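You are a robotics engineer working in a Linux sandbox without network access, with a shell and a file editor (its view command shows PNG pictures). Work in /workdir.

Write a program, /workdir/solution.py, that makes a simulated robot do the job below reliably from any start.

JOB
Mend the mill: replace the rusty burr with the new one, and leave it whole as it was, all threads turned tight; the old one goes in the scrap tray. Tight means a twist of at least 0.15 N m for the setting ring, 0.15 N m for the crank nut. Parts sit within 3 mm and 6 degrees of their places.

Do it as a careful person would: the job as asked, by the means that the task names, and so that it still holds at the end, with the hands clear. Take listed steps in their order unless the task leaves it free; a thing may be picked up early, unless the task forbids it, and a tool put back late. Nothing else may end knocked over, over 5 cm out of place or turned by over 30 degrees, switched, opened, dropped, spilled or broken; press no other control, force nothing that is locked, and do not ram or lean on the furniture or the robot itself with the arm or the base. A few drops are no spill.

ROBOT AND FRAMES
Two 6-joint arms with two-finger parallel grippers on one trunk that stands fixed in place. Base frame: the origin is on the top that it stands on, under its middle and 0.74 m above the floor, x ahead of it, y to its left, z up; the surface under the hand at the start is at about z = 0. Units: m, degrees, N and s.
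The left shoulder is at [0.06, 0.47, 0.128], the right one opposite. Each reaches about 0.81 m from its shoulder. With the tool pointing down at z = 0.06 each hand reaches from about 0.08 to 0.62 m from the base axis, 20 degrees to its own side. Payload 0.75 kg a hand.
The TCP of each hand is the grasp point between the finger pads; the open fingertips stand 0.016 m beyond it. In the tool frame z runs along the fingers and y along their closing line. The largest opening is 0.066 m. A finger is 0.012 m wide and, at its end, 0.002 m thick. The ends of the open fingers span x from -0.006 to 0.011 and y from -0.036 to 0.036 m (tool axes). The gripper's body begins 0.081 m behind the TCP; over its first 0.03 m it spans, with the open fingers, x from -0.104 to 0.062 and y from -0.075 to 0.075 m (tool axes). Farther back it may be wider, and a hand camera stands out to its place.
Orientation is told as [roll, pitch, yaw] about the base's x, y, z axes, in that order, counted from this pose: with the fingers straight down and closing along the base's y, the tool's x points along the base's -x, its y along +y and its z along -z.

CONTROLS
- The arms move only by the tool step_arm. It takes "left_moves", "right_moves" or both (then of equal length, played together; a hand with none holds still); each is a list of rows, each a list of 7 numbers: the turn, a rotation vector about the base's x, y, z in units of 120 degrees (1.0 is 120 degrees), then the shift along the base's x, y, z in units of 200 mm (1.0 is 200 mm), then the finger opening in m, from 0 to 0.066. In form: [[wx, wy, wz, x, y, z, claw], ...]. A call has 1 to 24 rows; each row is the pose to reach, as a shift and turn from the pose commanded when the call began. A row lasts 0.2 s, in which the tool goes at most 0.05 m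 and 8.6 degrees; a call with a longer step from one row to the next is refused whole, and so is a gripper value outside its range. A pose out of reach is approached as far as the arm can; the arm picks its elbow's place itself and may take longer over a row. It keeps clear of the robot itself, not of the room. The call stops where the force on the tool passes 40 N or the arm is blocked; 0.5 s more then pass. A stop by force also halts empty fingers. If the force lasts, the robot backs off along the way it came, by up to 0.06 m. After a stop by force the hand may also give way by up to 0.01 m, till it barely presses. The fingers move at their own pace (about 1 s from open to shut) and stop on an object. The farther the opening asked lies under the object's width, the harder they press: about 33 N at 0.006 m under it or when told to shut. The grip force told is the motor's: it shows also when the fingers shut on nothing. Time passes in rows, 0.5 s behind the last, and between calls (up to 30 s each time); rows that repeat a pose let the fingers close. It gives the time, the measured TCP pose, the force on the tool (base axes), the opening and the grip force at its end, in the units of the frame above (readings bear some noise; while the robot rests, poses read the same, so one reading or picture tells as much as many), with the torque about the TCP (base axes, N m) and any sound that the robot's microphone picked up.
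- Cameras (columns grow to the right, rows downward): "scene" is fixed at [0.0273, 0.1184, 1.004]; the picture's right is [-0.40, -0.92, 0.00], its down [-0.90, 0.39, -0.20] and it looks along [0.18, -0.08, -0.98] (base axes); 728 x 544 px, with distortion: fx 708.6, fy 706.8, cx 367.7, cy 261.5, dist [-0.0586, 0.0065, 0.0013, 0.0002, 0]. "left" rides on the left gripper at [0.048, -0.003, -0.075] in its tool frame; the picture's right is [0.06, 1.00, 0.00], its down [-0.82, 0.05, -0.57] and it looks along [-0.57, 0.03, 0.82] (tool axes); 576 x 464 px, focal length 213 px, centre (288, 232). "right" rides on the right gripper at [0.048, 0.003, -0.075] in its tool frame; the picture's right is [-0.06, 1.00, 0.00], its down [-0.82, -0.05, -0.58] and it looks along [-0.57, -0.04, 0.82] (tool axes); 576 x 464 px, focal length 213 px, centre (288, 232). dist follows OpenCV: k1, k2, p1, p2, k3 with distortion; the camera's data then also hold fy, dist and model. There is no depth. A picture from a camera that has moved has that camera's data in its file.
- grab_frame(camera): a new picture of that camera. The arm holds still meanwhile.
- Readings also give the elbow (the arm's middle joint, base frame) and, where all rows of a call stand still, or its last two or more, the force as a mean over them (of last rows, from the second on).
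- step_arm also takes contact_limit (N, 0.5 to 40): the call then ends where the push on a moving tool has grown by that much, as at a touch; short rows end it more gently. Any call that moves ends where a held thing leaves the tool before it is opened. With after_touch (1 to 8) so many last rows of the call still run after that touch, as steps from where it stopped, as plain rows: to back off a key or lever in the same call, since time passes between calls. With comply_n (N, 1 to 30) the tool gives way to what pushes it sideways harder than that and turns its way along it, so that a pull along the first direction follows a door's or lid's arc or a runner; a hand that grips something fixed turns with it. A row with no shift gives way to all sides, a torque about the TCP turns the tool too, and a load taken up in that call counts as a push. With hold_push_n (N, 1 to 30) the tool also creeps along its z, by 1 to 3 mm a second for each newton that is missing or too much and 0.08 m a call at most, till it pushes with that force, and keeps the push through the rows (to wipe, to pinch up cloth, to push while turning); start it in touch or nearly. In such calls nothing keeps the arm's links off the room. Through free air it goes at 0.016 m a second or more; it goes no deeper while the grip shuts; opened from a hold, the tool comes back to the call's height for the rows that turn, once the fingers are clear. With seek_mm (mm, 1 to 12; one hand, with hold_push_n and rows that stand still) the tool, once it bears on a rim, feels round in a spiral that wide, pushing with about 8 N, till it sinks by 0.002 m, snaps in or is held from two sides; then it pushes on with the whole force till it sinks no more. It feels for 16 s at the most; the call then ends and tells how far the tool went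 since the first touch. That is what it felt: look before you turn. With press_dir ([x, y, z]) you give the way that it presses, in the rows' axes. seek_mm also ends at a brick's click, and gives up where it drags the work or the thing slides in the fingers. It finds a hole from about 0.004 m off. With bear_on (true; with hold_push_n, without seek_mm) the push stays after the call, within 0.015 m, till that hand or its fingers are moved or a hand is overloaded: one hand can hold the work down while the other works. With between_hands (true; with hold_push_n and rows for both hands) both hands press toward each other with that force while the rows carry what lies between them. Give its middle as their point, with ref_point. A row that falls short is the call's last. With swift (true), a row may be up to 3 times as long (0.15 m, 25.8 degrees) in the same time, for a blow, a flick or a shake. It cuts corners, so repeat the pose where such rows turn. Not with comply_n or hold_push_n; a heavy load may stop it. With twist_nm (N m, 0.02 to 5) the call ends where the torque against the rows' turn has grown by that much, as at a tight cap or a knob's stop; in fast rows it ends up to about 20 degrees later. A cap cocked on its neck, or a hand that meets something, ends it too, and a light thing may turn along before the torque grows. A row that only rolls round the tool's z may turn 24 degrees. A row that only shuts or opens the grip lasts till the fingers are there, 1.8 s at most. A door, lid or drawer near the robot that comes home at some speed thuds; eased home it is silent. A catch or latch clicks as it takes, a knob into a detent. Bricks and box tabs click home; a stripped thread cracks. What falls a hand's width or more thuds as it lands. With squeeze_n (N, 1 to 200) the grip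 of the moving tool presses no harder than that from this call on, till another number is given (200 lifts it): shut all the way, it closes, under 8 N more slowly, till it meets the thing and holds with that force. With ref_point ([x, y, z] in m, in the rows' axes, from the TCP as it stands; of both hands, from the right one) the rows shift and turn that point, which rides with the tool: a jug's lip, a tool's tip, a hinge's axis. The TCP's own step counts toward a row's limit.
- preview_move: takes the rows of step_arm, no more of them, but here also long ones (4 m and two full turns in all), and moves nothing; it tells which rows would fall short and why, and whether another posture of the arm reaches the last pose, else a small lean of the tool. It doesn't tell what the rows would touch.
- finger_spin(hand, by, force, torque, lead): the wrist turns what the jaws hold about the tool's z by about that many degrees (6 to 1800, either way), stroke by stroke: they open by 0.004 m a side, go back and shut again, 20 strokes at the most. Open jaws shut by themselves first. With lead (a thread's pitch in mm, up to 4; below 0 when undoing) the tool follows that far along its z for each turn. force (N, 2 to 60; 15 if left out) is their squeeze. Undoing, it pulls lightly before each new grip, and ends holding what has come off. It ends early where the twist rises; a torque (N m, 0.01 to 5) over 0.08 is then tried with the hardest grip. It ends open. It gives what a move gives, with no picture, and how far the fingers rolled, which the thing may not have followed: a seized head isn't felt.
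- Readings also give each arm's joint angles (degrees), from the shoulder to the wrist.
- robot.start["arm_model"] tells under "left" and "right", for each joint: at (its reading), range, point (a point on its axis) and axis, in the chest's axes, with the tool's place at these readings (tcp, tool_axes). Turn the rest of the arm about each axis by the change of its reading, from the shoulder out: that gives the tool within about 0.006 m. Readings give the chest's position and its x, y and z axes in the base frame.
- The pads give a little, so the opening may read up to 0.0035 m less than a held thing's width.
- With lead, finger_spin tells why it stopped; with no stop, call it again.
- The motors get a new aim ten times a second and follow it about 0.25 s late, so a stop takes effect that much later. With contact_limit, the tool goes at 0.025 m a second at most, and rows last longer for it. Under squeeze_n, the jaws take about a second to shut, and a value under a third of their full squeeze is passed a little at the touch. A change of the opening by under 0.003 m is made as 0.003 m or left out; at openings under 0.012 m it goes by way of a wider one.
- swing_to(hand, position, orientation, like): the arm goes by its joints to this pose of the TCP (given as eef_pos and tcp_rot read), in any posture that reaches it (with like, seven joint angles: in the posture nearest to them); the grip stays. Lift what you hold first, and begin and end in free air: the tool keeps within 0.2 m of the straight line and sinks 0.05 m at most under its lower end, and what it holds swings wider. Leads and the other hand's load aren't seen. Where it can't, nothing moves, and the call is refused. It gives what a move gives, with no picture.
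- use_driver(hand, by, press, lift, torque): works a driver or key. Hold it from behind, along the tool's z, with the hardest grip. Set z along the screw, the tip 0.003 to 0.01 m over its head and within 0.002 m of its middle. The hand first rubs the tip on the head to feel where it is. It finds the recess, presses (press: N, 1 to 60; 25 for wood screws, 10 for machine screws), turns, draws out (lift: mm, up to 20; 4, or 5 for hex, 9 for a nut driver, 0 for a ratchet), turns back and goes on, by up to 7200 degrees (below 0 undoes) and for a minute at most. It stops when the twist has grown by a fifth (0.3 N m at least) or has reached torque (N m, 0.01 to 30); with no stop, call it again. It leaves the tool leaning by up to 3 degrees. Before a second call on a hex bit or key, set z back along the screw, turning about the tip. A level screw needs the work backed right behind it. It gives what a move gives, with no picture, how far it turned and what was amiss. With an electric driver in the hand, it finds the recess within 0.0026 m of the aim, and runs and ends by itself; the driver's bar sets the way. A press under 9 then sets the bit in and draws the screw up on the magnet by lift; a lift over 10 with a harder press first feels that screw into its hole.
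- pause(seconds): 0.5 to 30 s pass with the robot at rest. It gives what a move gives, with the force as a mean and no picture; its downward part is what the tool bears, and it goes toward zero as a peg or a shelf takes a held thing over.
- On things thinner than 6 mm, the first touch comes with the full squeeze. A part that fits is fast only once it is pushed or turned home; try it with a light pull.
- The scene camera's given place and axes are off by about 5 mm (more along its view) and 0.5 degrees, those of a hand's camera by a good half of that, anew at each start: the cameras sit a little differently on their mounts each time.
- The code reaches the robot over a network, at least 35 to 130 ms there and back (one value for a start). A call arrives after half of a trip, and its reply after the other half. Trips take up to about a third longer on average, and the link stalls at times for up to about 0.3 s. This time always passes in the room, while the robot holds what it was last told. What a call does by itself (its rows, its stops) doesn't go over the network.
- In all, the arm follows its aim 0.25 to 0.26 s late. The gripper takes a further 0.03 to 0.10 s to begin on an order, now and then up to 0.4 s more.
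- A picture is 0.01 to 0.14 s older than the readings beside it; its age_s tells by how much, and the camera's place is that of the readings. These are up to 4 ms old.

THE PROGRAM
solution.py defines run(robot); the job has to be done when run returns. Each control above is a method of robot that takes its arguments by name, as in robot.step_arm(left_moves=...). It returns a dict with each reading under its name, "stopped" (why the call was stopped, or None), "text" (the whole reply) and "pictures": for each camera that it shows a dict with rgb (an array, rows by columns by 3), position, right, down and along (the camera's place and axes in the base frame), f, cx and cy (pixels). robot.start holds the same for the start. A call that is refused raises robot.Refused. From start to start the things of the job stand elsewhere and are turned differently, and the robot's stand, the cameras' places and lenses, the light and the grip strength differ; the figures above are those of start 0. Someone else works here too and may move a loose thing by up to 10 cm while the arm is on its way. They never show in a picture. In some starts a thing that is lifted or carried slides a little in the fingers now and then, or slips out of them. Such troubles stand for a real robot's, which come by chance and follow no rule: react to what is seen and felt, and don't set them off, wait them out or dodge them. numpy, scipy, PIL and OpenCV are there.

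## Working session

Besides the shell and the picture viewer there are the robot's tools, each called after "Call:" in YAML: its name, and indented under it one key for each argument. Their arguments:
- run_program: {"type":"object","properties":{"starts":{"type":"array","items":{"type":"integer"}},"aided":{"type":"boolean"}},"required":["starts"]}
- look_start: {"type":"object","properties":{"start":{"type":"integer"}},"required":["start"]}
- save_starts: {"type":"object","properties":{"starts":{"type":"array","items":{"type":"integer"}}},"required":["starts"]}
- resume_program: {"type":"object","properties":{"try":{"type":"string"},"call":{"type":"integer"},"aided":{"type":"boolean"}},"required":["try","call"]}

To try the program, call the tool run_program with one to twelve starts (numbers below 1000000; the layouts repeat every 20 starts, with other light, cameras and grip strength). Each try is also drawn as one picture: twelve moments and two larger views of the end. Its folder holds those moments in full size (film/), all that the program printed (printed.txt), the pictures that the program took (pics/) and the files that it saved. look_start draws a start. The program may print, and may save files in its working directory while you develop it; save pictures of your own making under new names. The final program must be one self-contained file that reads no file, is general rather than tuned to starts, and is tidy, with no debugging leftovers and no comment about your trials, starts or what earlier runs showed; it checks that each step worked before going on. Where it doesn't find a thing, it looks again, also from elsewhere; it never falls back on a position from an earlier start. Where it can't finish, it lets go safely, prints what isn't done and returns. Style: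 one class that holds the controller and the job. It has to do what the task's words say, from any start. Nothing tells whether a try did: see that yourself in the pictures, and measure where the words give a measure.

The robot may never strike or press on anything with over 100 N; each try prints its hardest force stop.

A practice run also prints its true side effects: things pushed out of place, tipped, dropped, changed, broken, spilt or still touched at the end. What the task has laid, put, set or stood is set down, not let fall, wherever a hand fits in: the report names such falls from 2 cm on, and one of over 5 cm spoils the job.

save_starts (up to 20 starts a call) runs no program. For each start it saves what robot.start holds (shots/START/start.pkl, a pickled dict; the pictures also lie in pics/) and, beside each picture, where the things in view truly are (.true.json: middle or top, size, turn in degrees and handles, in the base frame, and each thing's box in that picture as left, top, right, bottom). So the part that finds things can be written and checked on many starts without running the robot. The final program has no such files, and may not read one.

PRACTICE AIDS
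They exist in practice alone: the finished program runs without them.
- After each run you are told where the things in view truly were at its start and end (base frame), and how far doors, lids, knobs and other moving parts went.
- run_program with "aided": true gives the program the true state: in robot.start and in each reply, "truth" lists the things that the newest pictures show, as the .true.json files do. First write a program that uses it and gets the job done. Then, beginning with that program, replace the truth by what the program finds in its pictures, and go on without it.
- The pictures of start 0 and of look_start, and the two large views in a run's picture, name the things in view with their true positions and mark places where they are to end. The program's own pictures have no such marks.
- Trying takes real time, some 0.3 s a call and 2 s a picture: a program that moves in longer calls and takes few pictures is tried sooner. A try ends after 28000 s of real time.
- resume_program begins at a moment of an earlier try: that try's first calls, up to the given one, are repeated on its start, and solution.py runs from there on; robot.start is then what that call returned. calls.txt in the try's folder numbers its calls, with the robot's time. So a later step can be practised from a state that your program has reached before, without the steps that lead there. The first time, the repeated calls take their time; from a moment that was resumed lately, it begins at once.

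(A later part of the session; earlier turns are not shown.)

```bash
cd /workdir; for s in 210 208 124 205 101 106 109 113; do echo "=== $s"; grep -E "=====|DROP|Trouble|turn over|gripped|landed|inspected|RECOVER|!!|tight|Error" runs/049_start$s/log.txt | awk '/===== 5/{p=1} p' | cut -c1-210; done > /tmp/o.txt; wc /tmp/o.txt; awk '/=== 205/{p=1} /=== 101/{p=0} p' /tmp/o.txt; awk '/=== 109/{p=1} /=== 113/{p=0} p' /tmp/o.txt
```

```text
  461  8377 46435 /tmp/o.txt
=== 205
 441  534.8 ===== 5 scrap the rusty burr
   !! 489 step_arm stopped in row 8 (left hand): the held thing left the tool; the commanded pose is now the measured one ['heard: thud', 'stopped in row 8 (left hand): the held thing left the tool; the command
Trouble: the left arm stopped: stopped in row 8 (left hand): the held thing left the tool; the commanded pose is now the measured one
 489  596.2 RECOVER
 499  605.5 ===== 6 put on the new burr
 505  617.1 inspected new burr r q0.75 at [ 309.6 -278.3    9.0] y-0.8 t0.0 err [ 1.6  2.7  1.0] rel [ 6.4 -4.8  1.0] T0 merit 0.49 fallen 0.07 tilt 99.87
 528  648.0 DROP new burr tilted [0.308, -0.173] [([0.337, 0.02, 0.013], 101)]
Trouble: practice drop
 528  648.0 RECOVER
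 540  667.2 inspected new burr r q0.10 at [ 296.7 -177.4   -0.2] y-0.8 t0.0 err [ -40.3 -197.4   11.8] rel [ -35.5 -204.8   11.8] T101 merit 0.01 fallen 0.02 tilt 101.7
 555  690.8 inspected new burr r q0.00 at [ 307.3 -276.5    8.0] y0.0 t0.0 err [ -29.7 -296.5   20.0] rel [ -24.9 -303.9   20.0] T101 merit 0.0 fallen 0.01 tilt 100.42
 569  711.7 inspected new burr r q0.19 at [ 388.7 -360.1    9.6] y-0.8 t0.0 err [  51.7 -380.1   21.6] rel [  56.5 -387.6   21.6] T101 merit 0.03 fallen 0.07 tilt 100.56
 577  728.8 inspected new burr r q0.06 at [170.0 -17.8  -2.3] y-1.3 t20.4 err [-167.0  -37.8    9.7] rel [-162.2  -45.3    9.7] T101 merit 0.0 fallen 0.02 tilt 99.85
 593  755.8 inspected new burr r q0.09 at [168.7 -31.7   0.6] y1.1 t0.0 err [-168.3  -51.7   12.6] rel [-163.5  -59.1   12.6] T101 merit 0.0 fallen 0.08 tilt 103.58
 604  777.7 inspected new burr r q0.19 at [ 338.1 -359.4    6.9] y-1.0 t20.0 err [   1.1 -379.4   18.9] rel [   5.9 -386.9   18.9] T101 merit 0.06 fallen 0.04 tilt 100.62
 613  795.4 inspected new burr r q0.31 at [ 498.8 -250.0   -1.0] y-0.6 t0.0 err [ 161.8 -270.0   11.0] rel [ 166.6 -277.4   11.0] T101 merit 0.05 fallen 0.07 tilt 101.78
 621  809.5 inspected new burr r q0.03 at [ 144.9 -123.5   -0.3] y0.0 t0.0 err [-192.1 -143.5   11.7] rel [-187.3 -150.9   11.7] T101 merit 0.0 fallen 0.02 tilt 98.21
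 629  823.0 inspected new burr r q0.16 at [ 385.8 -356.2    9.6] y-0.7 t0.0 err [  48.8 -376.2   21.6] rel [  53.6 -383.6   21.6] T101 merit 0.02 fallen 0.07 tilt 102.1
 638  838.9 inspected new burr r q0.00 at [149.5 -75.3   0.0] y0.9 t0.0 err [-187.5  -95.3   12.0] rel [-182.7 -102.8   12.0] T101 merit 0.0 fallen 0.01 tilt 100.1
 650  862.8 inspected new burr r q0.06 at [ 276.9 -223.5    7.2] y0.1 t0.0 err [ -60.1 -243.5   19.2] rel [ -55.3 -250.9   19.2] T101 merit 0.0 fallen 0.02 tilt 97.56
Trouble: the new burr is not to be seen
 651  865.0 RECOVER
 662  884.3 inspected new burr r q0.09 at [ 296.9 -177.6    0.2] y-0.8 t0.0 err [ -40.1 -197.6   12.2] rel [ -35.3 -205.0   12.2] T101 merit 0.01 fallen 0.02 tilt 101.15
 677  908.2 inspected new burr r q0.01 at [ 288.2 -262.4    8.1] y0.0 t0.0 err [ -48.8 -282.4   20.1] rel [ -44.0 -289.8   20.1] T101 merit 0.0 fallen 0.01 tilt 101.59
 688  925.6 inspected new burr r q0.22 at [ 399.1 -363.3    8.1] y-1.5 t0.0 err [  62.1 -383.3   20.1] rel [  66.9 -390.7   20.1] T101 merit 0.05 fallen 0.05 tilt 100.49
 707  958.0 inspected new burr r q0.06 at [169.5 -37.5   1.0] y-2.1 t22.1 err [-167.5  -57.5   13.0] rel [-162.7  -64.9   13.0] T101 merit 0.01 fallen 0.04 tilt 102.96
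 716  975.0 inspected new burr r q0.01 at [ 271.2 -116.1   -0.0] y1.4 t0.0 err [ -65.8 -136.1   12.0] rel [ -61.0 -143.5   12.0] T101 merit 0.0 fallen 0.01 tilt 102.83
 730  999.7 inspected new burr r q0.08 at [ 351.5 -334.9    7.3] y1.1 t0.0 err [  14.5 -354.9   19.3] rel [  19.3 -362.3   19.3] T101 merit 0.0 fallen 0.03 tilt 102.14
 738 1012.1 inspected new burr r q0.11 at [ 238.4 -240.7    6.4] y0.0 t0.0 err [ -98.6 -260.7   18.4] rel [ -93.8 -268.1   18.4] T101 merit 0.01 fallen 0.05 tilt 102.02
 747 1028.5 inspected new burr r q0.03 at [329.1 -60.7  -0.1] y1.1 t0.0 err [ -7.9 -80.7  11.9] rel [ -3.1 -88.1  11.9] T101 merit 0.0 fallen 0.01 tilt 103.67
Trouble: the new burr is not to be seen
 748 1030.4 RECOVER
 759 1049.7 inspected new burr r q0.09 at [ 299.8 -175.6   -0.5] y0.3 t0.0 err [ -37.2 -195.6   11.5] rel [ -32.4 -203.0   11.5] T101 merit 0.0 fallen 0.02 tilt 102.09
 774 1073.4 inspected new burr r q0.01 at [ 288.1 -262.7    8.2] y-0.2 t0.0 err [ -48.9 -282.7   20.2] rel [ -44.1 -290.1   20.2] T101 merit 0.0 fallen 0.01 tilt 100.6
 791 1097.7 inspected new burr r q0.23 at [ 399.3 -363.6   10.7] y-0.1 t0.0 err [  62.3 -383.6   22.7] rel [  67.1 -391.1   22.7] T101 merit 0.05 fallen 0.06 tilt 101.8
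 804 1121.3 inspected new burr r q0.07 at [172.0 -39.3  -2.4] y-1.6 t19.1 err [-165.0  -59.3    9.6] rel [-160.2  -66.7    9.6] T101 merit 0.01 fallen 0.03 tilt 101.66
 815 1143.3 inspected new burr r q0.16 at [ 343.4 -356.8    8.3] y0.5 t0.0 err [   6.4 -376.8   20.3] rel [  11.2 -384.2   20.3] T101 merit 0.03 fallen 0.05 tilt 99.69
 827 1164.2 inspected new burr r q0.04 at [332.8 -64.1   0.1] y-0.1 t0.0 err [ -4.2 -84.1  12.1] rel [  0.6 -91.6  12.1] T101 merit 0.0 fallen 0.01 tilt 101.55
 835 1176.8 inspected new burr r q0.22 at [278.8 -36.1  -1.4] y3.6 t19.4 err [-58.2 -56.1  10.6] rel [-53.4 -63.5  10.6] T101 merit 0.02 fallen 0.13 tilt 99.27
Trouble: the new burr is not to be seen
 836 1178.4 RECOVER
 847 1196.7 inspected new burr r q0.05 at [ 302.9 -164.8    0.9] y-0.5 t0.0 err [ -34.1 -184.8   12.9] rel [ -29.3 -192.2   12.9] T101 merit 0.0 fallen 0.03 tilt 103.7
 862 1220.6 inspected new burr r q0.00 at [ 303.4 -279.9    8.0] y0.0 t0.0 err [ -33.6 -299.9   20.0] rel [ -28.8 -307.3   20.0] T101 merit 0.0 fallen 0.01 tilt 102.61
 873 1238.9 inspected new burr r q0.20 at [ 397.2 -359.6    6.2] y-0.7 t0.0 err [  60.2 -379.6   18.2] rel [  65.0 -387.1   18.2] T101 merit 0.04 fallen 0.06 tilt 99.92
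 892 1271.2 inspected new burr r q0.08 at [168.8 -36.9  -3.4] y-2.9 t22.4 err [-168.2  -56.9    8.6] rel [-163.4  -64.3    8.6] T101 merit 0.01 fallen 0.04 tilt 100.95
 901 1288.1 inspected new burr r q0.01 at [ 271.5 -115.2    0.1] y1.7 t0.0 err [ -65.5 -135.2   12.1] rel [ -60.7 -142.6   12.1] T101 merit 0.0 fallen 0.01 tilt 101.81
 915 1312.7 inspected new burr r q0.10 at [ 344.2 -330.9    9.0] y-0.1 t0.0 err [   7.2 -350.9   21.0] rel [  12.0 -358.3   21.0] T101 merit 0.01 fallen 0.03 tilt 104.8
 923 1324.8 inspected new burr r q0.14 at [ 223.9 -246.9    6.7] y-0.7 t0.0 err [-113.1 -266.9   18.7] rel [-108.3 -274.3   18.7] T101 merit 0.02 fallen 0.05 tilt 97.43
 932 1340.9 inspected new burr r q0.02 at [330.8 -59.7   0.1] y-0.0 t0.0 err [ -6.2 -79.7  12.1] rel [ -1.4 -87.1  12.1] T101 merit 0.0 fallen 0.01 tilt 103.94
 940 1354.1 inspected new burr r q0.17 at [278.5 -64.0  -0.8] y1.2 t0.0 err [-58.5 -84.0  11.2] rel [-53.7 -91.4  11.2] T101 merit 0.01 fallen 0.12 tilt 101.24
Trouble: the new burr is not to be seen
 941 1355.9 RECOVER
    m.attempt(m.give_up); raise RuntimeError('gave up')
RuntimeError: gave up
=== 109
 404  489.3 ===== 5 scrap the rusty burr
   !! 451 step_arm stopped in row 1 (left hand): the held thing left the tool; the commanded pose is now the measured one ['stopped in row 1 (left hand): the held thing left the tool; the commanded pose is now 
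Trouble: the left arm stopped: stopped in row 1 (left hand): the held thing left the tool; the commanded pose is now the measured one
 451  549.5 RECOVER
 514  631.1 DROP rusty burr tilted [0.301, 0.149] [([0.317, 0.184, 0.018], 101)]
Trouble: practice drop
 514  631.1 RECOVER
 525  641.0 ===== 6 put on the new burr
 531  652.4 inspected new burr r q0.81 at [ 376.2 -184.6    9.6] y-0.5 t0.0 err [ 3.2  2.4  1.6] rel [-0.0 -0.4  1.6] T0 merit 0.54 fallen 0.06 tilt 100.57
 550  682.3 DROP new burr tilted [0.421, -0.171] [([0.413, -0.259, 0.022], 101)]
Trouble: practice drop
 550  682.3 RECOVER
 562  702.0 inspected new burr r q0.27 at [ 436.4 -160.2    5.4] y-24.8 t0.0 err [ 23.4  98.8  10.4] rel [ 20.3  96.0  10.4] T101 merit 0.07 fallen 0.09 tilt 98.01
 577  724.9 inspected new burr r q0.18 at [ 300.8 -145.5    4.2] y0.8 t17.7 err [-112.2  113.5    9.2] rel [-115.5  110.6    9.2] T101 merit 0.03 fallen 0.05 tilt 101.09
 585  740.3 inspected new burr r q0.02 at [ 398.1 -192.7    8.5] y-0.0 t0.0 err [-14.9  66.3  13.5] rel [-18.2  63.4  13.5] T101 merit 0.0 fallen 0.01 tilt 101.38
 593  750.3 inspected new burr r q0.23 at [ 428.2 -329.4    7.8] y2.0 t0.0 err [ 15.2 -70.4  12.8] rel [ 12.0 -73.3  12.8] T101 merit 0.04 fallen 0.07 tilt 101.42
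 602  769.6 inspected new burr r q0.35 at [269.9  29.9  -2.5] y0.7 t0.0 err [-143.1  288.9    2.5] rel [-146.1  286.1    2.5] T101 merit 0.02 fallen 0.07 tilt 100.18
 626  805.0 inspected new burr r q0.34 at [ 509.4 -340.4    0.8] y0.3 t0.0 err [ 96.4 -81.4   5.8] rel [ 93.4 -84.3   5.8] T101 merit 0.04 fallen 0.08 tilt 98.55
 637  824.3 inspected new burr r q0.16 at [ 365.7 -302.1    7.1] y1.7 t0.0 err [-47.3 -43.1  12.1] rel [-50.3 -46.1  12.1] T101 merit 0.02 fallen 0.06 tilt 102.92
Trouble: the new burr is not to be seen
 638  826.5 RECOVER
 649  845.4 inspected new burr r q0.22 at [ 436.2 -161.4    7.5] y-25.6 t0.0 err [ 23.2  97.6  12.5] rel [ 20.2  94.6  12.5] T101 merit 0.08 fallen 0.08 tilt 95.93
 664  868.6 inspected new burr r q0.20 at [ 300.8 -145.2    3.8] y0.7 t17.9 err [-112.2  113.8    8.8] rel [-115.2  110.9    8.8] T101 merit 0.03 fallen 0.04 tilt 101.7
 672  884.2 inspected new burr r q0.02 at [ 380.3 -200.8    8.0] y0.1 t0.0 err [-32.7  58.2  13.0] rel [-35.7  55.2  13.0] T101 merit 0.0 fallen 0.01 tilt 99.39
 680  897.4 inspected new burr r q0.18 at [ 397.6 -283.3    8.7] y-2.3 t21.1 err [-15.4 -24.3  13.7] rel [-18.4 -27.3  13.7] T101 merit 0.03 fallen 0.07 tilt 101.89
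 688  912.5 inspected new burr r q0.27 at [272.7  30.7  -1.9] y0.8 t16.7 err [-140.3  289.7    3.1] rel [-143.3  286.7    3.1] T101 merit 0.02 fallen 0.08 tilt 103.31
 712  948.1 inspected new burr r q0.29 at [ 498.3 -322.7   -0.6] y0.4 t0.0 err [ 85.3 -63.7   4.4] rel [ 82.4 -66.7   4.4] T101 merit 0.03 fallen 0.09 tilt 97.79
 723  967.7 inspected new burr r q0.20 at [ 365.2 -304.1    6.8] y0.8 t0.0 err [-47.8 -45.1  11.8] rel [-50.7 -48.2  11.8] T101 merit 0.02 fallen 0.05 tilt 99.99
Trouble: the new burr is not to be seen
 724  969.8 RECOVER
 735  988.4 inspected new burr r q0.26 at [ 436.5 -159.8    5.8] y-25.2 t0.0 err [ 23.5  99.2  10.8] rel [ 20.6  96.1  10.8] T101 merit 0.07 fallen 0.08 tilt 97.56
 750 1012.3 inspected new burr r q0.20 at [ 301.1 -145.5    5.4] y0.7 t17.5 err [-111.9  113.5   10.4] rel [-114.9  110.4   10.4] T101 merit 0.04 fallen 0.05 tilt 105.41
 758 1028.0 inspected new burr r q0.03 at [ 397.7 -191.9    8.3] y-0.0 t0.0 err [-15.3  67.1  13.3] rel [-18.3  64.1  13.3] T101 merit 0.0 fallen 0.01 tilt 99.63
 766 1041.2 inspected new burr r q0.17 at [ 398.4 -283.8    7.8] y-2.0 t18.3 err [-14.6 -24.8  12.8] rel [-17.6 -27.9  12.8] T101 merit 0.02 fallen 0.07 tilt 102.77
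 774 1056.5 inspected new burr r q0.30 at [271.2  32.5  -2.3] y1.1 t16.4 err [-141.8  291.5    2.7] rel [-144.7  288.3    2.7] T101 merit 0.03 fallen 0.06 tilt 99.82
 801 1093.5 inspected new burr r q0.16 at [ 365.5 -301.5    8.2] y1.9 t0.0 err [-47.5 -42.5  13.2] rel [-50.4 -45.6  13.2] T101 merit 0.02 fallen 0.05 tilt 102.87
Trouble: the new burr is not to be seen
 802 1095.4 RECOVER
 813 1114.1 inspected new burr r q0.22 at [ 435.4 -163.2   11.5] y-24.4 t16.5 err [ 22.4  95.8  16.5] rel [ 19.5  92.7  16.5] T101 merit 0.06 fallen 0.08 tilt 96.15
 828 1137.3 inspected new burr r q0.17 at [ 301.2 -144.6    4.2] y1.1 t18.3 err [-111.8  114.4    9.2] rel [-114.7  111.2    9.2] T101 merit 0.02 fallen 0.05 tilt 105.94
 836 1152.8 inspected new burr r q0.03 at [ 395.4 -189.6    8.3] y-0.1 t0.0 err [-17.6  69.4  13.3] rel [-20.5  66.2  13.3] T101 merit 0.0 fallen 0.01 tilt 99.15
 844 1165.8 inspected new burr r q0.19 at [ 398.1 -283.5   10.3] y-1.1 t20.2 err [-14.9 -24.5  15.3] rel [-17.9 -27.6  15.3] T101 merit 0.03 fallen 0.07 tilt 101.96
 852 1180.3 inspected new burr r q0.26 at [270.8  33.7  -5.0] y1.8 t17.3 err [-142.2  292.7    0.0] rel [-145.2  289.6    0.0] T101 merit 0.01 fallen 0.05 tilt 101.59
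 869 1205.7 inspected new burr r q0.31 at [ 498.8 -295.3   -0.5] y-0.7 t0.0 err [ 85.8 -36.3   4.5] rel [ 82.9 -39.5   4.5] T101 merit 0.04 fallen 0.08 tilt 100.22
 887 1233.0 inspected new burr r q0.19 at [ 365.6 -302.2    7.1] y1.1 t0.0 err [-47.4 -43.2  12.1] rel [-50.3 -46.4  12.1] T101 merit 0.02 fallen 0.07 tilt 100.66
Trouble: the new burr is not to be seen
 888 1235.2 RECOVER
    m.attempt(m.give_up); raise RuntimeError('gave up')
RuntimeError: gave up
```

```bash
cd /workdir; for s in 210 208 124 101 113; do echo "=== $s"; grep -E "=====|DROP|Trouble|turn over|gripped|landed|inspected|!!|tight|Error" runs/049_start$s/log.txt | awk '/===== 5/{p=1} p' | grep -v "practice drop" | sed -E 's/ y-?[0-9.]+ t[0-9.]+ err \[[^]]*\]//; s/grasp \[[^]]*\] end.*//; s/tool-mill \[[^]]*\]//; s/ +/ /g' | cut -c1-150; done
```

```text
=== 210
 438 555.2 ===== 5 scrap the rusty burr
 495 635.8 DROP rusty burr tilted [0.378, 0.179] [([0.364, 0.157, 0.018], 101)]
 506 646.1 ===== 6 put on the new burr
 512 657.7 inspected new burr r q0.62 at [ 325.5 -180.8 8.4] rel [-1.4 -0.1 0.4] T0 merit 0.37 fallen 0.07 tilt 101.42
 538 696.1 DROP new burr tilted [0.259, -0.152] [([0.244, -0.108, 0.021], 0)]
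 550 715.0 inspected new burr r q0.01 at [ 268.6 -168.4 -0.1] rel [ 20.6 -58.7 -0.1] T0 merit 0.0 fallen 0.03 tilt 102.75
 566 739.6 inspected new burr r q0.70 at [ 247.7 -109.5 0.8] rel [-0.3 0.2 0.8] T0 merit 0.44 fallen 0.08 tilt 103.18
 616 792.9 ===== 7 put on the spring
 624 808.0 inspected spring r q0.68 at [ 384.4 -232.3 7.7] rel [-0.7 0.1 -0.3] T0 merit 0.34 fallen 0.17 tilt 89.91
 !! 639 step_arm None ["right joints allow a turn about the tool's z of: [210.0, -130.0]", 'heard: thud']
 643 837.4 DROP spring natural [0.409, -0.164] [([0.569, -0.166, 0.008], 90)]
 656 857.0 inspected spring r q0.14 at [ 410.3 -176.3 -0.3] rel [-162.7 -8.9 2.7] T90 merit 0.01 fallen 0.04 tilt 89.61
 671 878.8 inspected spring r q0.12 at [ 312.0 -178.5 7.1] rel [-261.0 -11.0 10.1] T90 merit 0.03 fallen 0.05 tilt 90.83
 679 894.3 inspected spring r q0.46 at [ 568.6 -168.7 -2.5] rel [-4.2 -1.1 0.5] T90 merit 0.12 fallen 0.14 tilt 90.17
Trouble: the spring does not go onto the shaft
 821 1044.0 inspected spring r q0.39 at [ 333.3 -200.0 6.3] rel [-0.6 -0.7 1.3] T90 merit 0.08 fallen 0.3 tilt 88.06
 821 1044.0 turn over at [ 338.0 -203.4 15.7] y142.6 t88.1 turn 86.0 
 828 1059.8 gripped roll -132 F [0.5, -1.0, 3.0] Tz 0.04 w 0.0152 g 9.9
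 841 1081.5 landed at [ 343.9 -203.3 7.1] y0.2 t2.1 roll 74 F [-0.6, 0.9, 5.4] Tz 0.11 w 0.0152 g 9.9
 851 1101.8 inspected spring r q0.79 at [ 341.8 -203.0 8.9] rel [-1.2 1.2 0.9] T180 merit 0.49 fallen 0.22 tilt 89.6
 901 1158.7 ===== 8 put on the ring
 909 1174.1 inspected ring r q0.80 at [ 444.9 -228.5 8.6] rel [-2.3 0.9 0.6] T0 merit 0.64 fallen 0.0 tilt 0.0
 942 1210.5 ===== 9 screw the ring tight
The ring is tight, at a twist of 0.43 N m as felt.
1065 1361.7 ===== 10 put on the crank
1073 1377.4 inspected crank r q0.74 at [ 293.7 -357.0 7.8] ey0.2 T0 merit 0.58 fallen 0.26 tilt 54.2
 !! 1084 step_arm stopped in row 5 (right hand): the held thing left the tool; the commanded pose is now the measured one ["right joints allow a turn 
Trouble: the right arm stopped: stopped in row 5 (right hand): the held thing left the tool; the commanded pose is now the measured one
1096 1416.1 inspected crank r q0.06 at [ 318.2 -248.3 7.7] ey-2.0 T3 merit 0.0 fallen 0.17 tilt 63.0
1111 1466.8 inspected crank r q0.70 at [ 261.0 -262.2 2.0] ey0.5 T3 merit 0.47 fallen 0.12 tilt 84.8
1143 1508.5 ===== 11 put on the nut
1151 1525.4 inspected nut r q0.85 at [ 401.8 -381.5 8.3] rel [-0.6 0.7 0.3] T0 merit 0.62 fallen 0.34 tilt 177.18
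 !! 1166 step_arm None ["right joints allow a turn about the tool's z of: [140.0, -210.0]", 'heard: thud']
1170 1551.8 DROP nut natural [0.399, -0.201] [([0.199, -0.187, 0.012], 71)]
1182 1570.3 inspected nut r q0.04 at [ 398.3 -204.6 7.9] rel [195.9 -16.2 13.9] T71 merit 0.0 fallen 0.05 tilt 71.78
1197 1592.8 inspected nut r q0.31 at [ 206.4 -188.0 3.5] rel [ 4.1 0.5 9.5] T71 merit 0.13 fallen 0.45 tilt 73.32
1197 1592.8 turn over at [ 213.2 -188.1 10.6] y178.3 t73.3 turn 73.32 
1207 1609.8 gripped roll -131 F [-0.6, 1.2, 1.9] Tz -0.03 w 0.023 g 23.4
1212 1619.5 landed at [ 358.9 -366.6 8.0] y120.9 t0.0 roll -41 F [1.2, 0.1, 2.1] Tz 0.08 w 0.023 g 22.9
1221 1633.6 inspected nut r q0.80 at [ 358.7 -365.1 8.9] rel [-0.6 0.3 0.9] T0 merit 0.57 fallen 0.22 tilt 176.95
1255 1674.5 ===== 12 screw the nut tight
The nut is tight, at a twist of 0.37 N m as felt.
1471 1948.6 ===== 13 leave the crank straight
=== 208
 442 525.4 ===== 5 scrap the rusty burr
 498 601.8 DROP rusty burr tilted [0.275, 0.147] [([0.312, 0.122, 0.025], 0)]
 509 611.8 ===== 6 put on the new burr
 515 622.9 inspected new burr r q0.69 at [ 201.5 -212.7 8.4] rel [-2.5 0.7 0.4] T0 merit 0.4 fallen 0.08 tilt 101.08
 !! 526 step_arm None ["right joints allow a turn about the tool's z of: [90.0, -250.0]", 'heard: thud']
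 530 645.6 DROP new burr natural [0.196, -0.173] [([0.199, -0.173, 0.029], 0)]
 543 665.5 inspected new burr r q0.63 at [ 197.1 -172.3 8.2] rel [-1.0 0.9 0.2] T0 merit 0.37 fallen 0.1 tilt 101.68
 585 705.8 ===== 7 put on the spring
 593 720.1 inspected spring r q0.57 at [ 275.9 -204.3 8.4] rel [-1.8 0.1 0.4] T0 merit 0.25 fallen 0.15 tilt 93.67
 614 751.7 DROP spring tilted [0.249, -0.19] [([0.262, -0.174, 0.016], 0)]
 627 770.8 inspected spring r q0.51 at [ 259.3 -175.0 7.8] rel [-1.3 -0.7 -0.2] T0 merit 0.21 fallen 0.16 tilt 91.81
 672 817.7 ===== 8 put on the ring
 680 832.5 inspected ring r q0.82 at [ 328.8 -170.8 9.7] rel [-0.5 -0.1 1.7] T0 merit 0.64 fallen 0.0 tilt 0.0
 713 865.5 ===== 9 screw the ring tight
The ring is tight, at a twist of 0.37 N m as felt.
 834 1005.0 ===== 10 put on the crank
 842 1020.4 inspected crank r q0.75 at [ 241.7 -325.3 7.6] ey-0.3 T0 merit 0.6 fallen 0.24 tilt 55.02
 861 1048.4 DROP crank tilted [0.226, -0.282] [([0.219, -0.299, 0.018], 78)]
 873 1068.7 inspected crank r q0.12 at [ 215.7 -290.2 7.9] ey8.7 T78 merit 0.02 fallen 0.18 tilt 82.51
 888 1122.6 inspected crank r q0.36 at [ 250.4 -281.2 8.1] ey179.0 T78 merit 0.12 fallen 0.17 tilt 85.29
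 !! 901 step_arm stopped in row 1 (right hand): the force on the tool passed its limit at 41 N (the readings are from after the stop); the commanded p
Trouble: the right arm stopped: stopped in row 1 (right hand): the force on the tool passed its limit at 41 N (the readings are from after the stop); 
 912 1158.1 inspected crank r q0.35 at [ 251.7 -288.0 7.6] ey179.5 T78 merit 0.13 fallen 0.26 tilt 84.06
 912 1158.1 turn over at [ 173.1 -282.9 18.0] y4.5 t84.1 turn 0.0 
 922 1176.7 gripped roll 54 F [1.8, 1.7, -0.1] Tz 0.03 w 0.0228 g 23.1
 927 1185.9 landed at [ 312.2 -270.3 17.4] y-120.0 t84.1 roll -69 F [-0.3, -0.4, 6.9] Tz 0.0 w 0.0228 g 23.3
 936 1199.2 inspected crank r q0.36 at [ 301.8 -265.9 8.3] ey-1.0 T78 merit 0.12 fallen 0.24 tilt 83.68
 936 1199.2 turn over at [ 312.8 -269.7 18.6] y-119.9 t83.7 turn 83.68 
 944 1217.7 gripped roll -148 F [0.3, 1.5, 0.0] Tz 0.02 w 0.0228 g 22.8
 951 1230.7 landed at [ 325.7 -172.1 8.0] y177.5 t0.0 roll -84 F [2.4, 2.3, -2.4] Tz -0.14 w 0.0228 g 23.2
 961 1248.1 inspected crank r q0.78 at [ 324.9 -167.7 6.9] ey-0.2 T0 merit 0.56 fallen 0.17 tilt 55.36
1000 1292.8 ===== 11 put on the nut
1008 1308.2 inspected nut r q0.83 at [ 358.3 -299.4 9.4] rel [-3.1 -1.9 1.4] T0 merit 0.62 fallen 0.24 tilt 175.03
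 !! 1020 step_arm None ["right joints allow a turn about the tool's z of: [200.0, -150.0]", 'heard: thud', 'stops so far: 1, the hardest at 41 N']
1024 1330.0 DROP nut natural [0.302, -0.225] [([0.305, -0.225, 0.02], 0)]
1036 1349.5 inspected nut r q0.83 at [ 302.7 -225.8 9.1] rel [-1.8 -1.4 1.1] T0 merit 0.59 fallen 0.28 tilt 175.58
1066 1382.2 ===== 12 screw the nut tight
The nut is tight, at a twist of 0.44 N m as felt.
1257 1609.2 ===== 13 leave the crank straight
=== 124
 407 492.9 ===== 5 scrap the rusty burr
 463 566.1 DROP rusty burr tilted [0.276, 0.209] [([0.239, 0.192, 0.018], 101)]
 474 576.0 ===== 6 put on the new burr
 480 587.5 inspected new burr r q0.71 at [ 337.3 -292.6 8.4] rel [ 1.1 -0.2 0.4] T0 merit 0.43 fallen 0.07 tilt 101.01
 !! 495 step_arm None ["right joints allow a turn about the tool's z of: [100.0, -240.0]", 'heard: thud']
 499 613.4 DROP new burr natural [0.354, -0.23] [([0.345, -0.226, 0.029], 0)]
 511 632.6 inspected new burr r q0.73 at [ 347.2 -224.5 9.0] rel [ 1.0 -0.1 1.0] T0 merit 0.5 fallen 0.09 tilt 101.06
 561 681.1 ===== 7 put on the spring
 569 695.5 inspected spring r q0.58 at [ 294.2 -192.4 7.5] rel [ 0.4 0.3 -0.5] T0 merit 0.27 fallen 0.18 tilt 90.59
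 591 731.2 DROP spring tilted [0.34, -0.164] [([0.336, -0.175, 0.008], 90)]
 603 751.2 inspected spring r q0.46 at [ 335.4 -172.7 0.8] rel [-2.4 0.8 3.8] T90 merit 0.16 fallen 0.28 tilt 86.49
 603 751.2 turn over at [ 331.4 -174.3 7.5] y16.8 t86.5 turn 86.0 
 614 772.1 gripped roll 155 F [4.1, 2.8, 2.7] Tz 0.03 w 0.0154 g 9.1
 624 790.8 landed at [ 299.8 -199.2 6.9] y150.5 t0.5 roll -42 F [-1.2, -2.0, 5.7] Tz -0.03 w 0.0154 g 10.2
 633 805.4 inspected spring r q0.78 at [ 299.2 -199.1 9.7] rel [ 0.4 0.5 1.7] T180 merit 0.47 fallen 0.24 tilt 92.29
 674 852.4 ===== 8 put on the ring
 682 867.0 inspected ring r q0.82 at [ 394.3 -262.5 8.9] rel [ 0.7 -0.0 0.9] T0 merit 0.65 fallen 0.0 tilt 0.0
 717 902.4 ===== 9 screw the ring tight
The ring is tight, at a twist of 0.38 N m as felt.
 821 1024.2 ===== 10 put on the crank
 828 1037.0 inspected crank r q0.56 at [ 224.1 -298.9 6.0] ey-0.1 T0 merit 0.34 fallen 0.2 tilt 66.68
 850 1067.9 DROP crank tilted [0.27, -0.286] [([0.267, -0.267, 0.02], 78)]
 862 1088.2 inspected crank r q0.12 at [ 266.2 -273.5 6.7] ey18.1 T78 merit 0.01 fallen 0.24 tilt 82.76
 862 1088.2 turn over at [ 226.8 -288.8 17.0] y-1.4 t82.8 turn 82.76 
 869 1105.1 gripped roll -153 F [-0.6, -1.1, 3.6] Tz 0.02 w 0.0226 g 25.1
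 879 1118.5 landed at [ 302.7 -240.6 8.0] y-29.9 t0.0 roll -86 F [3.9, 1.1, -3.5] Tz -0.07 w 0.0226 g 25.0
 889 1136.4 inspected crank r q0.62 at [ 304.4 -241.5 6.9] ey0.5 T0 merit 0.44 fallen 0.19 tilt 63.74
 921 1174.9 ===== 11 put on the nut
 929 1190.9 inspected nut r q0.76 at [ 300.7 -396.6 8.7] rel [ 0.3 -0.6 0.7] T0 merit 0.55 fallen 0.29 tilt 175.63
 !! 944 step_arm None ["right joints allow a turn about the tool's z of: [110.0, -240.0]", 'heard: thud']
 948 1216.9 DROP nut natural [0.341, -0.16] [([0.353, -0.166, 0.012], 72)]
 961 1237.7 inspected nut r q0.43 at [ 351.3 -168.5 -1.7] rel [-3.0 -4.5 6.3] T72 merit 0.15 fallen 0.59 tilt 71.84
 961 1237.7 turn over at [ 344.4 -159.9 8.3] y-17.7 t71.8 turn 71.84 
 971 1258.1 gripped roll 139 F [0.8, 1.0, 3.6] Tz 0.01 w 0.023 g 23.5
 978 1274.7 landed at [ 267.6 -370.0 8.0] y121.0 t0.0 roll -40 F [4.0, -0.1, -1.2] Tz 0.02 w 0.023 g 23.0
 987 1288.0 inspected nut r q0.81 at [ 267.5 -370.6 8.8] rel [ 1.1 -0.6 0.8] T0 merit 0.58 fallen 0.33 tilt 176.22
1040 1340.5 ===== 12 screw the nut tight
The nut is tight, at a twist of 0.32 N m as felt.
1240 1577.7 ===== 13 leave the crank straight
=== 101
 437 520.3 ===== 5 scrap the rusty burr
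 500 601.6 DROP rusty burr tilted [0.325, 0.203] [([0.269, 0.147, 0.018], 101)]
 511 611.5 ===== 6 put on the new burr
 517 623.1 inspected new burr r q0.78 at [ 319.6 -280.2 9.0] rel [ 2.2 1.4 1.0] T0 merit 0.5 fallen 0.07 tilt 104.79
 537 652.5 DROP new burr tilted [0.26, -0.296] [([0.272, -0.298, 0.034], 23)]
 549 671.0 inspected new burr r q0.39 at [ 268.1 -301.9 11.2] rel [-2.3 -4.1 5.2] T23 merit 0.12 fallen 0.09 tilt 98.5
 630 745.7 ===== 7 put on the spring
 638 760.4 inspected spring r q0.68 at [ 372.9 -300.5 8.2] rel [ 2.9 1.7 0.2] T0 merit 0.35 fallen 0.23 tilt 88.68
 !! 650 step_arm None ["right joints allow a turn about the tool's z of: [180.0, -160.0]", 'heard: thud']
 654 783.6 DROP spring natural [0.35, -0.232] [([0.455, -0.272, 0.008], 90)]
 666 800.2 inspected spring r q0.28 at [ 344.7 -229.2 12.9] rel [-108.4 43.0 15.9] T90 merit 0.13 fallen 0.11 tilt 90.33
 681 823.1 inspected spring r q0.34 at [ 344.4 -231.9 9.8] rel [-108.7 40.3 12.8] T90 merit 0.16 fallen 0.16 tilt 90.83
 690 839.0 inspected spring r q0.00 at [ 310.8 -281.5 8.0] rel [-142.3 -9.3 11.0] T90 merit 0.0 fallen 0.01 tilt 89.63
 698 852.2 inspected spring r q0.56 at [ 456.3 -267.0 -1.8] rel [ 3.2 5.2 1.2] T90 merit 0.12 fallen 0.26 tilt 90.91
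 698 852.2 turn over at [ 448.8 -270.6 7.4] y157.5 t90.9 turn 0.0 
 706 868.9 gripped roll 156 F [-2.0, -1.1, 2.9] Tz 0.01 w 0.0154 g 9.9
 717 884.0 landed at [ 336.2 -261.2 15.4] y63.2 t90.9 roll 52 F [0.7, 0.0, 1.5] Tz -0.05 w 0.0154 g 9.5
 727 900.5 inspected spring r q0.44 at [ 336.8 -276.1 5.4] rel [ 2.7 -4.9 0.4] T90 merit 0.09 fallen 0.4 tilt 89.19
 727 900.5 turn over at [ 336.5 -261.3 16.0] y-93.9 t89.2 turn 86.0 
 734 915.0 gripped roll 135 F [-2.9, -0.4, 0.6] Tz -0.1 w 0.0152 g 9.8
 745 933.9 landed at [ 360.2 -287.9 7.2] y60.0 t3.2 roll -73 F [1.1, 0.3, 2.7] Tz 0.07 w 0.0152 g 10.0
 754 946.2 inspected spring r q0.58 at [ 360.9 -286.8 8.3] rel [ 2.8 2.4 0.3] T180 merit 0.34 fallen 0.23 tilt 89.76
 799 993.4 ===== 8 put on the ring
 807 1008.5 inspected ring r q0.82 at [ 316.7 -362.1 9.1] rel [ 3.4 1.5 1.1] T0 merit 0.63 fallen 0.0 tilt 0.0
 839 1042.8 ===== 9 screw the ring tight
The ring is tight, at a twist of 0.37 N m as felt.
 939 1161.0 ===== 10 put on the crank
 947 1176.2 inspected crank r q0.81 at [ 238.8 -246.7 8.4] ey1.4 T0 merit 0.64 fallen 0.21 tilt 51.82
 !! 961 step_arm None ["right joints allow a turn about the tool's z of: [250.0, -90.0]", 'heard: thud']
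 965 1201.6 DROP crank natural [0.243, -0.225] [([0.215, -0.196, 0.025], 6)]
 977 1219.4 inspected crank r q0.68 at [ 245.5 -229.1 9.7] ey0.1 T6 merit 0.47 fallen 0.1 tilt 59.7
1021 1268.2 ===== 11 put on the nut
1029 1283.4 inspected nut r q0.12 at [ 428.4 -302.3 8.0] rel [ 89.7 -68.6 0.0] T0 merit 0.02 fallen 0.05 tilt 89.91
1044 1307.5 inspected nut r q0.80 at [ 340.8 -232.1 9.1] rel [ 2.1 1.7 1.1] T0 merit 0.54 fallen 0.28 tilt 174.39
 !! 1057 step_arm None ["right joints allow a turn about the tool's z of: [130.0, -220.0]", 'heard: thud']
1061 1330.3 DROP nut natural [0.334, -0.251] [([0.333, -0.251, 0.02], 0)]
1073 1350.7 inspected nut r q0.88 at [ 334.1 -249.8 9.4] rel [ 2.4 1.0 1.4] T0 merit 0.59 fallen 0.25 tilt 91.25
1134 1410.2 ===== 12 screw the nut tight
The nut is tight, at a twist of 0.35 N m as felt.
1340 1651.8 ===== 13 leave the crank straight
=== 113
 443 538.0 ===== 5 scrap the rusty burr
 502 617.2 DROP rusty burr tilted [0.272, 0.148] [([0.318, 0.151, 0.025], 0)]
 513 627.5 ===== 6 put on the new burr
 519 638.8 inspected new burr r q0.72 at [ 223.1 -315.1 9.7] rel [-0.3 2.0 1.7] T0 merit 0.49 fallen 0.08 tilt 107.03
 539 672.5 DROP new burr tilted [0.171, -0.187] [([0.201, -0.143, 0.021], 0)]
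 551 692.0 inspected new burr r q0.69 at [ 201.4 -143.5 0.5] rel [-0.1 2.6 0.5] T0 merit 0.4 fallen 0.04 tilt 99.69
 601 742.0 ===== 7 put on the spring
 609 757.3 inspected spring r q0.74 at [ 250.5 -377.9 8.5] rel [-2.3 0.6 0.5] T0 merit 0.45 fallen 0.26 tilt 88.08
 629 789.1 DROP spring tilted [0.254, -0.352] [([0.258, -0.352, 0.016], 90)]
 641 807.6 inspected spring r q0.50 at [ 255.0 -359.0 7.2] rel [-3.7 -3.4 -0.8] T90 merit 0.18 fallen 0.3 tilt 88.19
 641 807.6 turn over at [ 249.7 -348.8 16.4] y-48.7 t88.2 turn 0.0 
 651 825.5 gripped roll 104 F [0.2, -0.6, 2.5] Tz -0.03 w 0.0154 g 9.6
 663 839.8 landed at [ 248.2 -368.6 15.2] y-64.6 t88.2 roll 93 F [-2.8, -0.5, 10.0] Tz -0.03 w 0.0154 g 9.5
 673 858.0 inspected spring r q0.53 at [ 250.1 -381.1 5.1] rel [-3.6 -3.5 -2.9] T90 merit 0.11 fallen 0.37 tilt 88.29
 673 858.0 turn over at [ 248.4 -368.6 15.0] y-57.1 t88.3 turn 86.0 
 683 876.4 gripped roll 152 F [-0.3, -0.1, 2.0] Tz -0.03 w 0.0154 g 9.6
 688 888.4 landed at [ 230.8 -342.5 7.1] y150.1 t2.3 roll -29 F [1.1, -0.2, 2.5] Tz 0.1 w 0.0154 g 10.2
 697 902.6 inspected spring r q0.68 at [ 230.9 -343.4 7.2] rel [-1.7 1.2 -0.8] T180 merit 0.42 fallen 0.33 tilt 88.03
 745 954.8 ===== 8 put on the ring
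 753 970.1 inspected ring r q0.86 at [ 304.8 -360.1 9.5] rel [-2.0 1.3 1.5] T0 merit 0.64 fallen 0.0 tilt 0.0
 787 1006.7 ===== 9 screw the ring tight
The ring is tight, at a twist of 0.42 N m as felt.
 918 1160.8 ===== 10 put on the crank
 925 1173.2 inspected crank r q0.59 at [ 193.9 -228.9 7.3] ey-0.7 T0 merit 0.44 fallen 0.12 tilt 72.51
 946 1209.2 DROP crank tilted [0.204, -0.213] [([0.247, -0.141, 0.016], 78)]
 958 1227.6 inspected crank r q0.01 at [ 210.8 -215.5 7.9] ey9.4 T78 merit 0.0 fallen 0.09 tilt 81.14
 974 1284.2 inspected crank r q0.38 at [ 282.4 -164.1 7.7] ey1.2 T78 merit 0.13 fallen 0.25 tilt 76.98
 974 1284.2 turn over at [ 292.3 -159.4 10.3] y132.9 t77.0 turn 0.0 
 987 1307.1 gripped roll 154 F [2.5, 5.2, 0.2] Tz 0.0 w 0.0227 g 22.4
 998 1322.5 landed at [ 292.2 -305.5 17.2] y90.6 t77.0 roll 127 F [-0.1, -0.4, 8.3] Tz 0.04 w 0.0227 g 22.7
1008 1341.0 inspected crank r q0.34 at [ 288.4 -302.6 7.6] ey-0.4 T78 merit 0.12 fallen 0.41 tilt 81.51
1008 1341.0 turn over at [ 295.9 -305.8 18.2] y91.7 t81.5 turn 81.51 
1015 1358.2 gripped roll -138 F [0.4, 0.4, 3.6] Tz 0.09 w 0.0227 g 22.5
1023 1371.2 landed at [ 231.1 -215.3 8.0] y1.0 t0.0 roll -79 F [5.6, 1.9, -2.6] Tz 0.09 w 0.0227 g 22.8
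1033 1389.8 inspected crank r q0.70 at [ 232.1 -215.9 7.5] ey-0.6 T0 merit 0.52 fallen 0.12 tilt 79.91
1071 1434.1 ===== 11 put on the nut
1078 1447.5 inspected nut r q0.82 at [ 363.5 -339.2 8.9] rel [-1.8 -0.6 0.9] T0 merit 0.59 fallen 0.26 tilt 176.14
 !! 1093 step_arm None ["right joints allow a turn about the tool's z of: [130.0, -210.0]", 'heard: thud']
1097 1474.3 DROP nut natural [0.307, -0.171] [([0.289, -0.211, 0.02], 180)]
1110 1494.2 inspected nut r q0.13 at [ 309.3 -173.8 8.3] rel [ 20.0 40.0 0.3] T180 merit 0.01 fallen 0.07 tilt 178.51
1125 1517.7 inspected nut r q0.80 at [ 288.4 -212.7 1.6] rel [-0.9 1.1 -6.4] T180 merit 0.12 fallen 0.66 tilt 178.96
1125 1517.7 turn over at [ 288.6 -212.9 31.9] y-178.6 t179.0 turn 86.0 
1135 1534.7 gripped roll -139 F [-0.6, -0.5, 3.3] Tz 0.1 w 0.023 g 21.8
1146 1552.8 landed at [ 289.9 -346.4 21.4] y-7.6 t93.3 roll 51 F [2.0, 2.2, 4.6] Tz 0.08 w 0.023 g 21.3
1156 1571.9 inspected nut r q0.55 at [ 302.2 -355.7 6.2] rel [-1.2 -0.9 3.2] T90 merit 0.24 fallen 0.66 tilt 90.28
1156 1571.9 turn over at [ 292.2 -349.6 20.8] y-154.3 t90.3 turn 86.0 
1165 1588.9 gripped roll 155 F [3.6, 0.8, 0.0] Tz -0.01 w 0.023 g 22.5
1176 1606.8 landed at [ 307.3 -354.6 8.6] y149.6 t4.3 roll -29 F [4.8, -0.1, -1.2] Tz 0.04 w 0.023 g 22.0
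1185 1620.8 inspected nut r q0.83 at [ 307.2 -353.7 10.4] rel [-2.2 0.2 2.4] T0 merit 0.62 fallen 0.29 tilt 176.15
1218 1657.4 ===== 12 screw the nut tight
The nut is tight, at a twist of 0.35 N m as felt.
1420 1899.9 ===== 13 leave the crank straight
```

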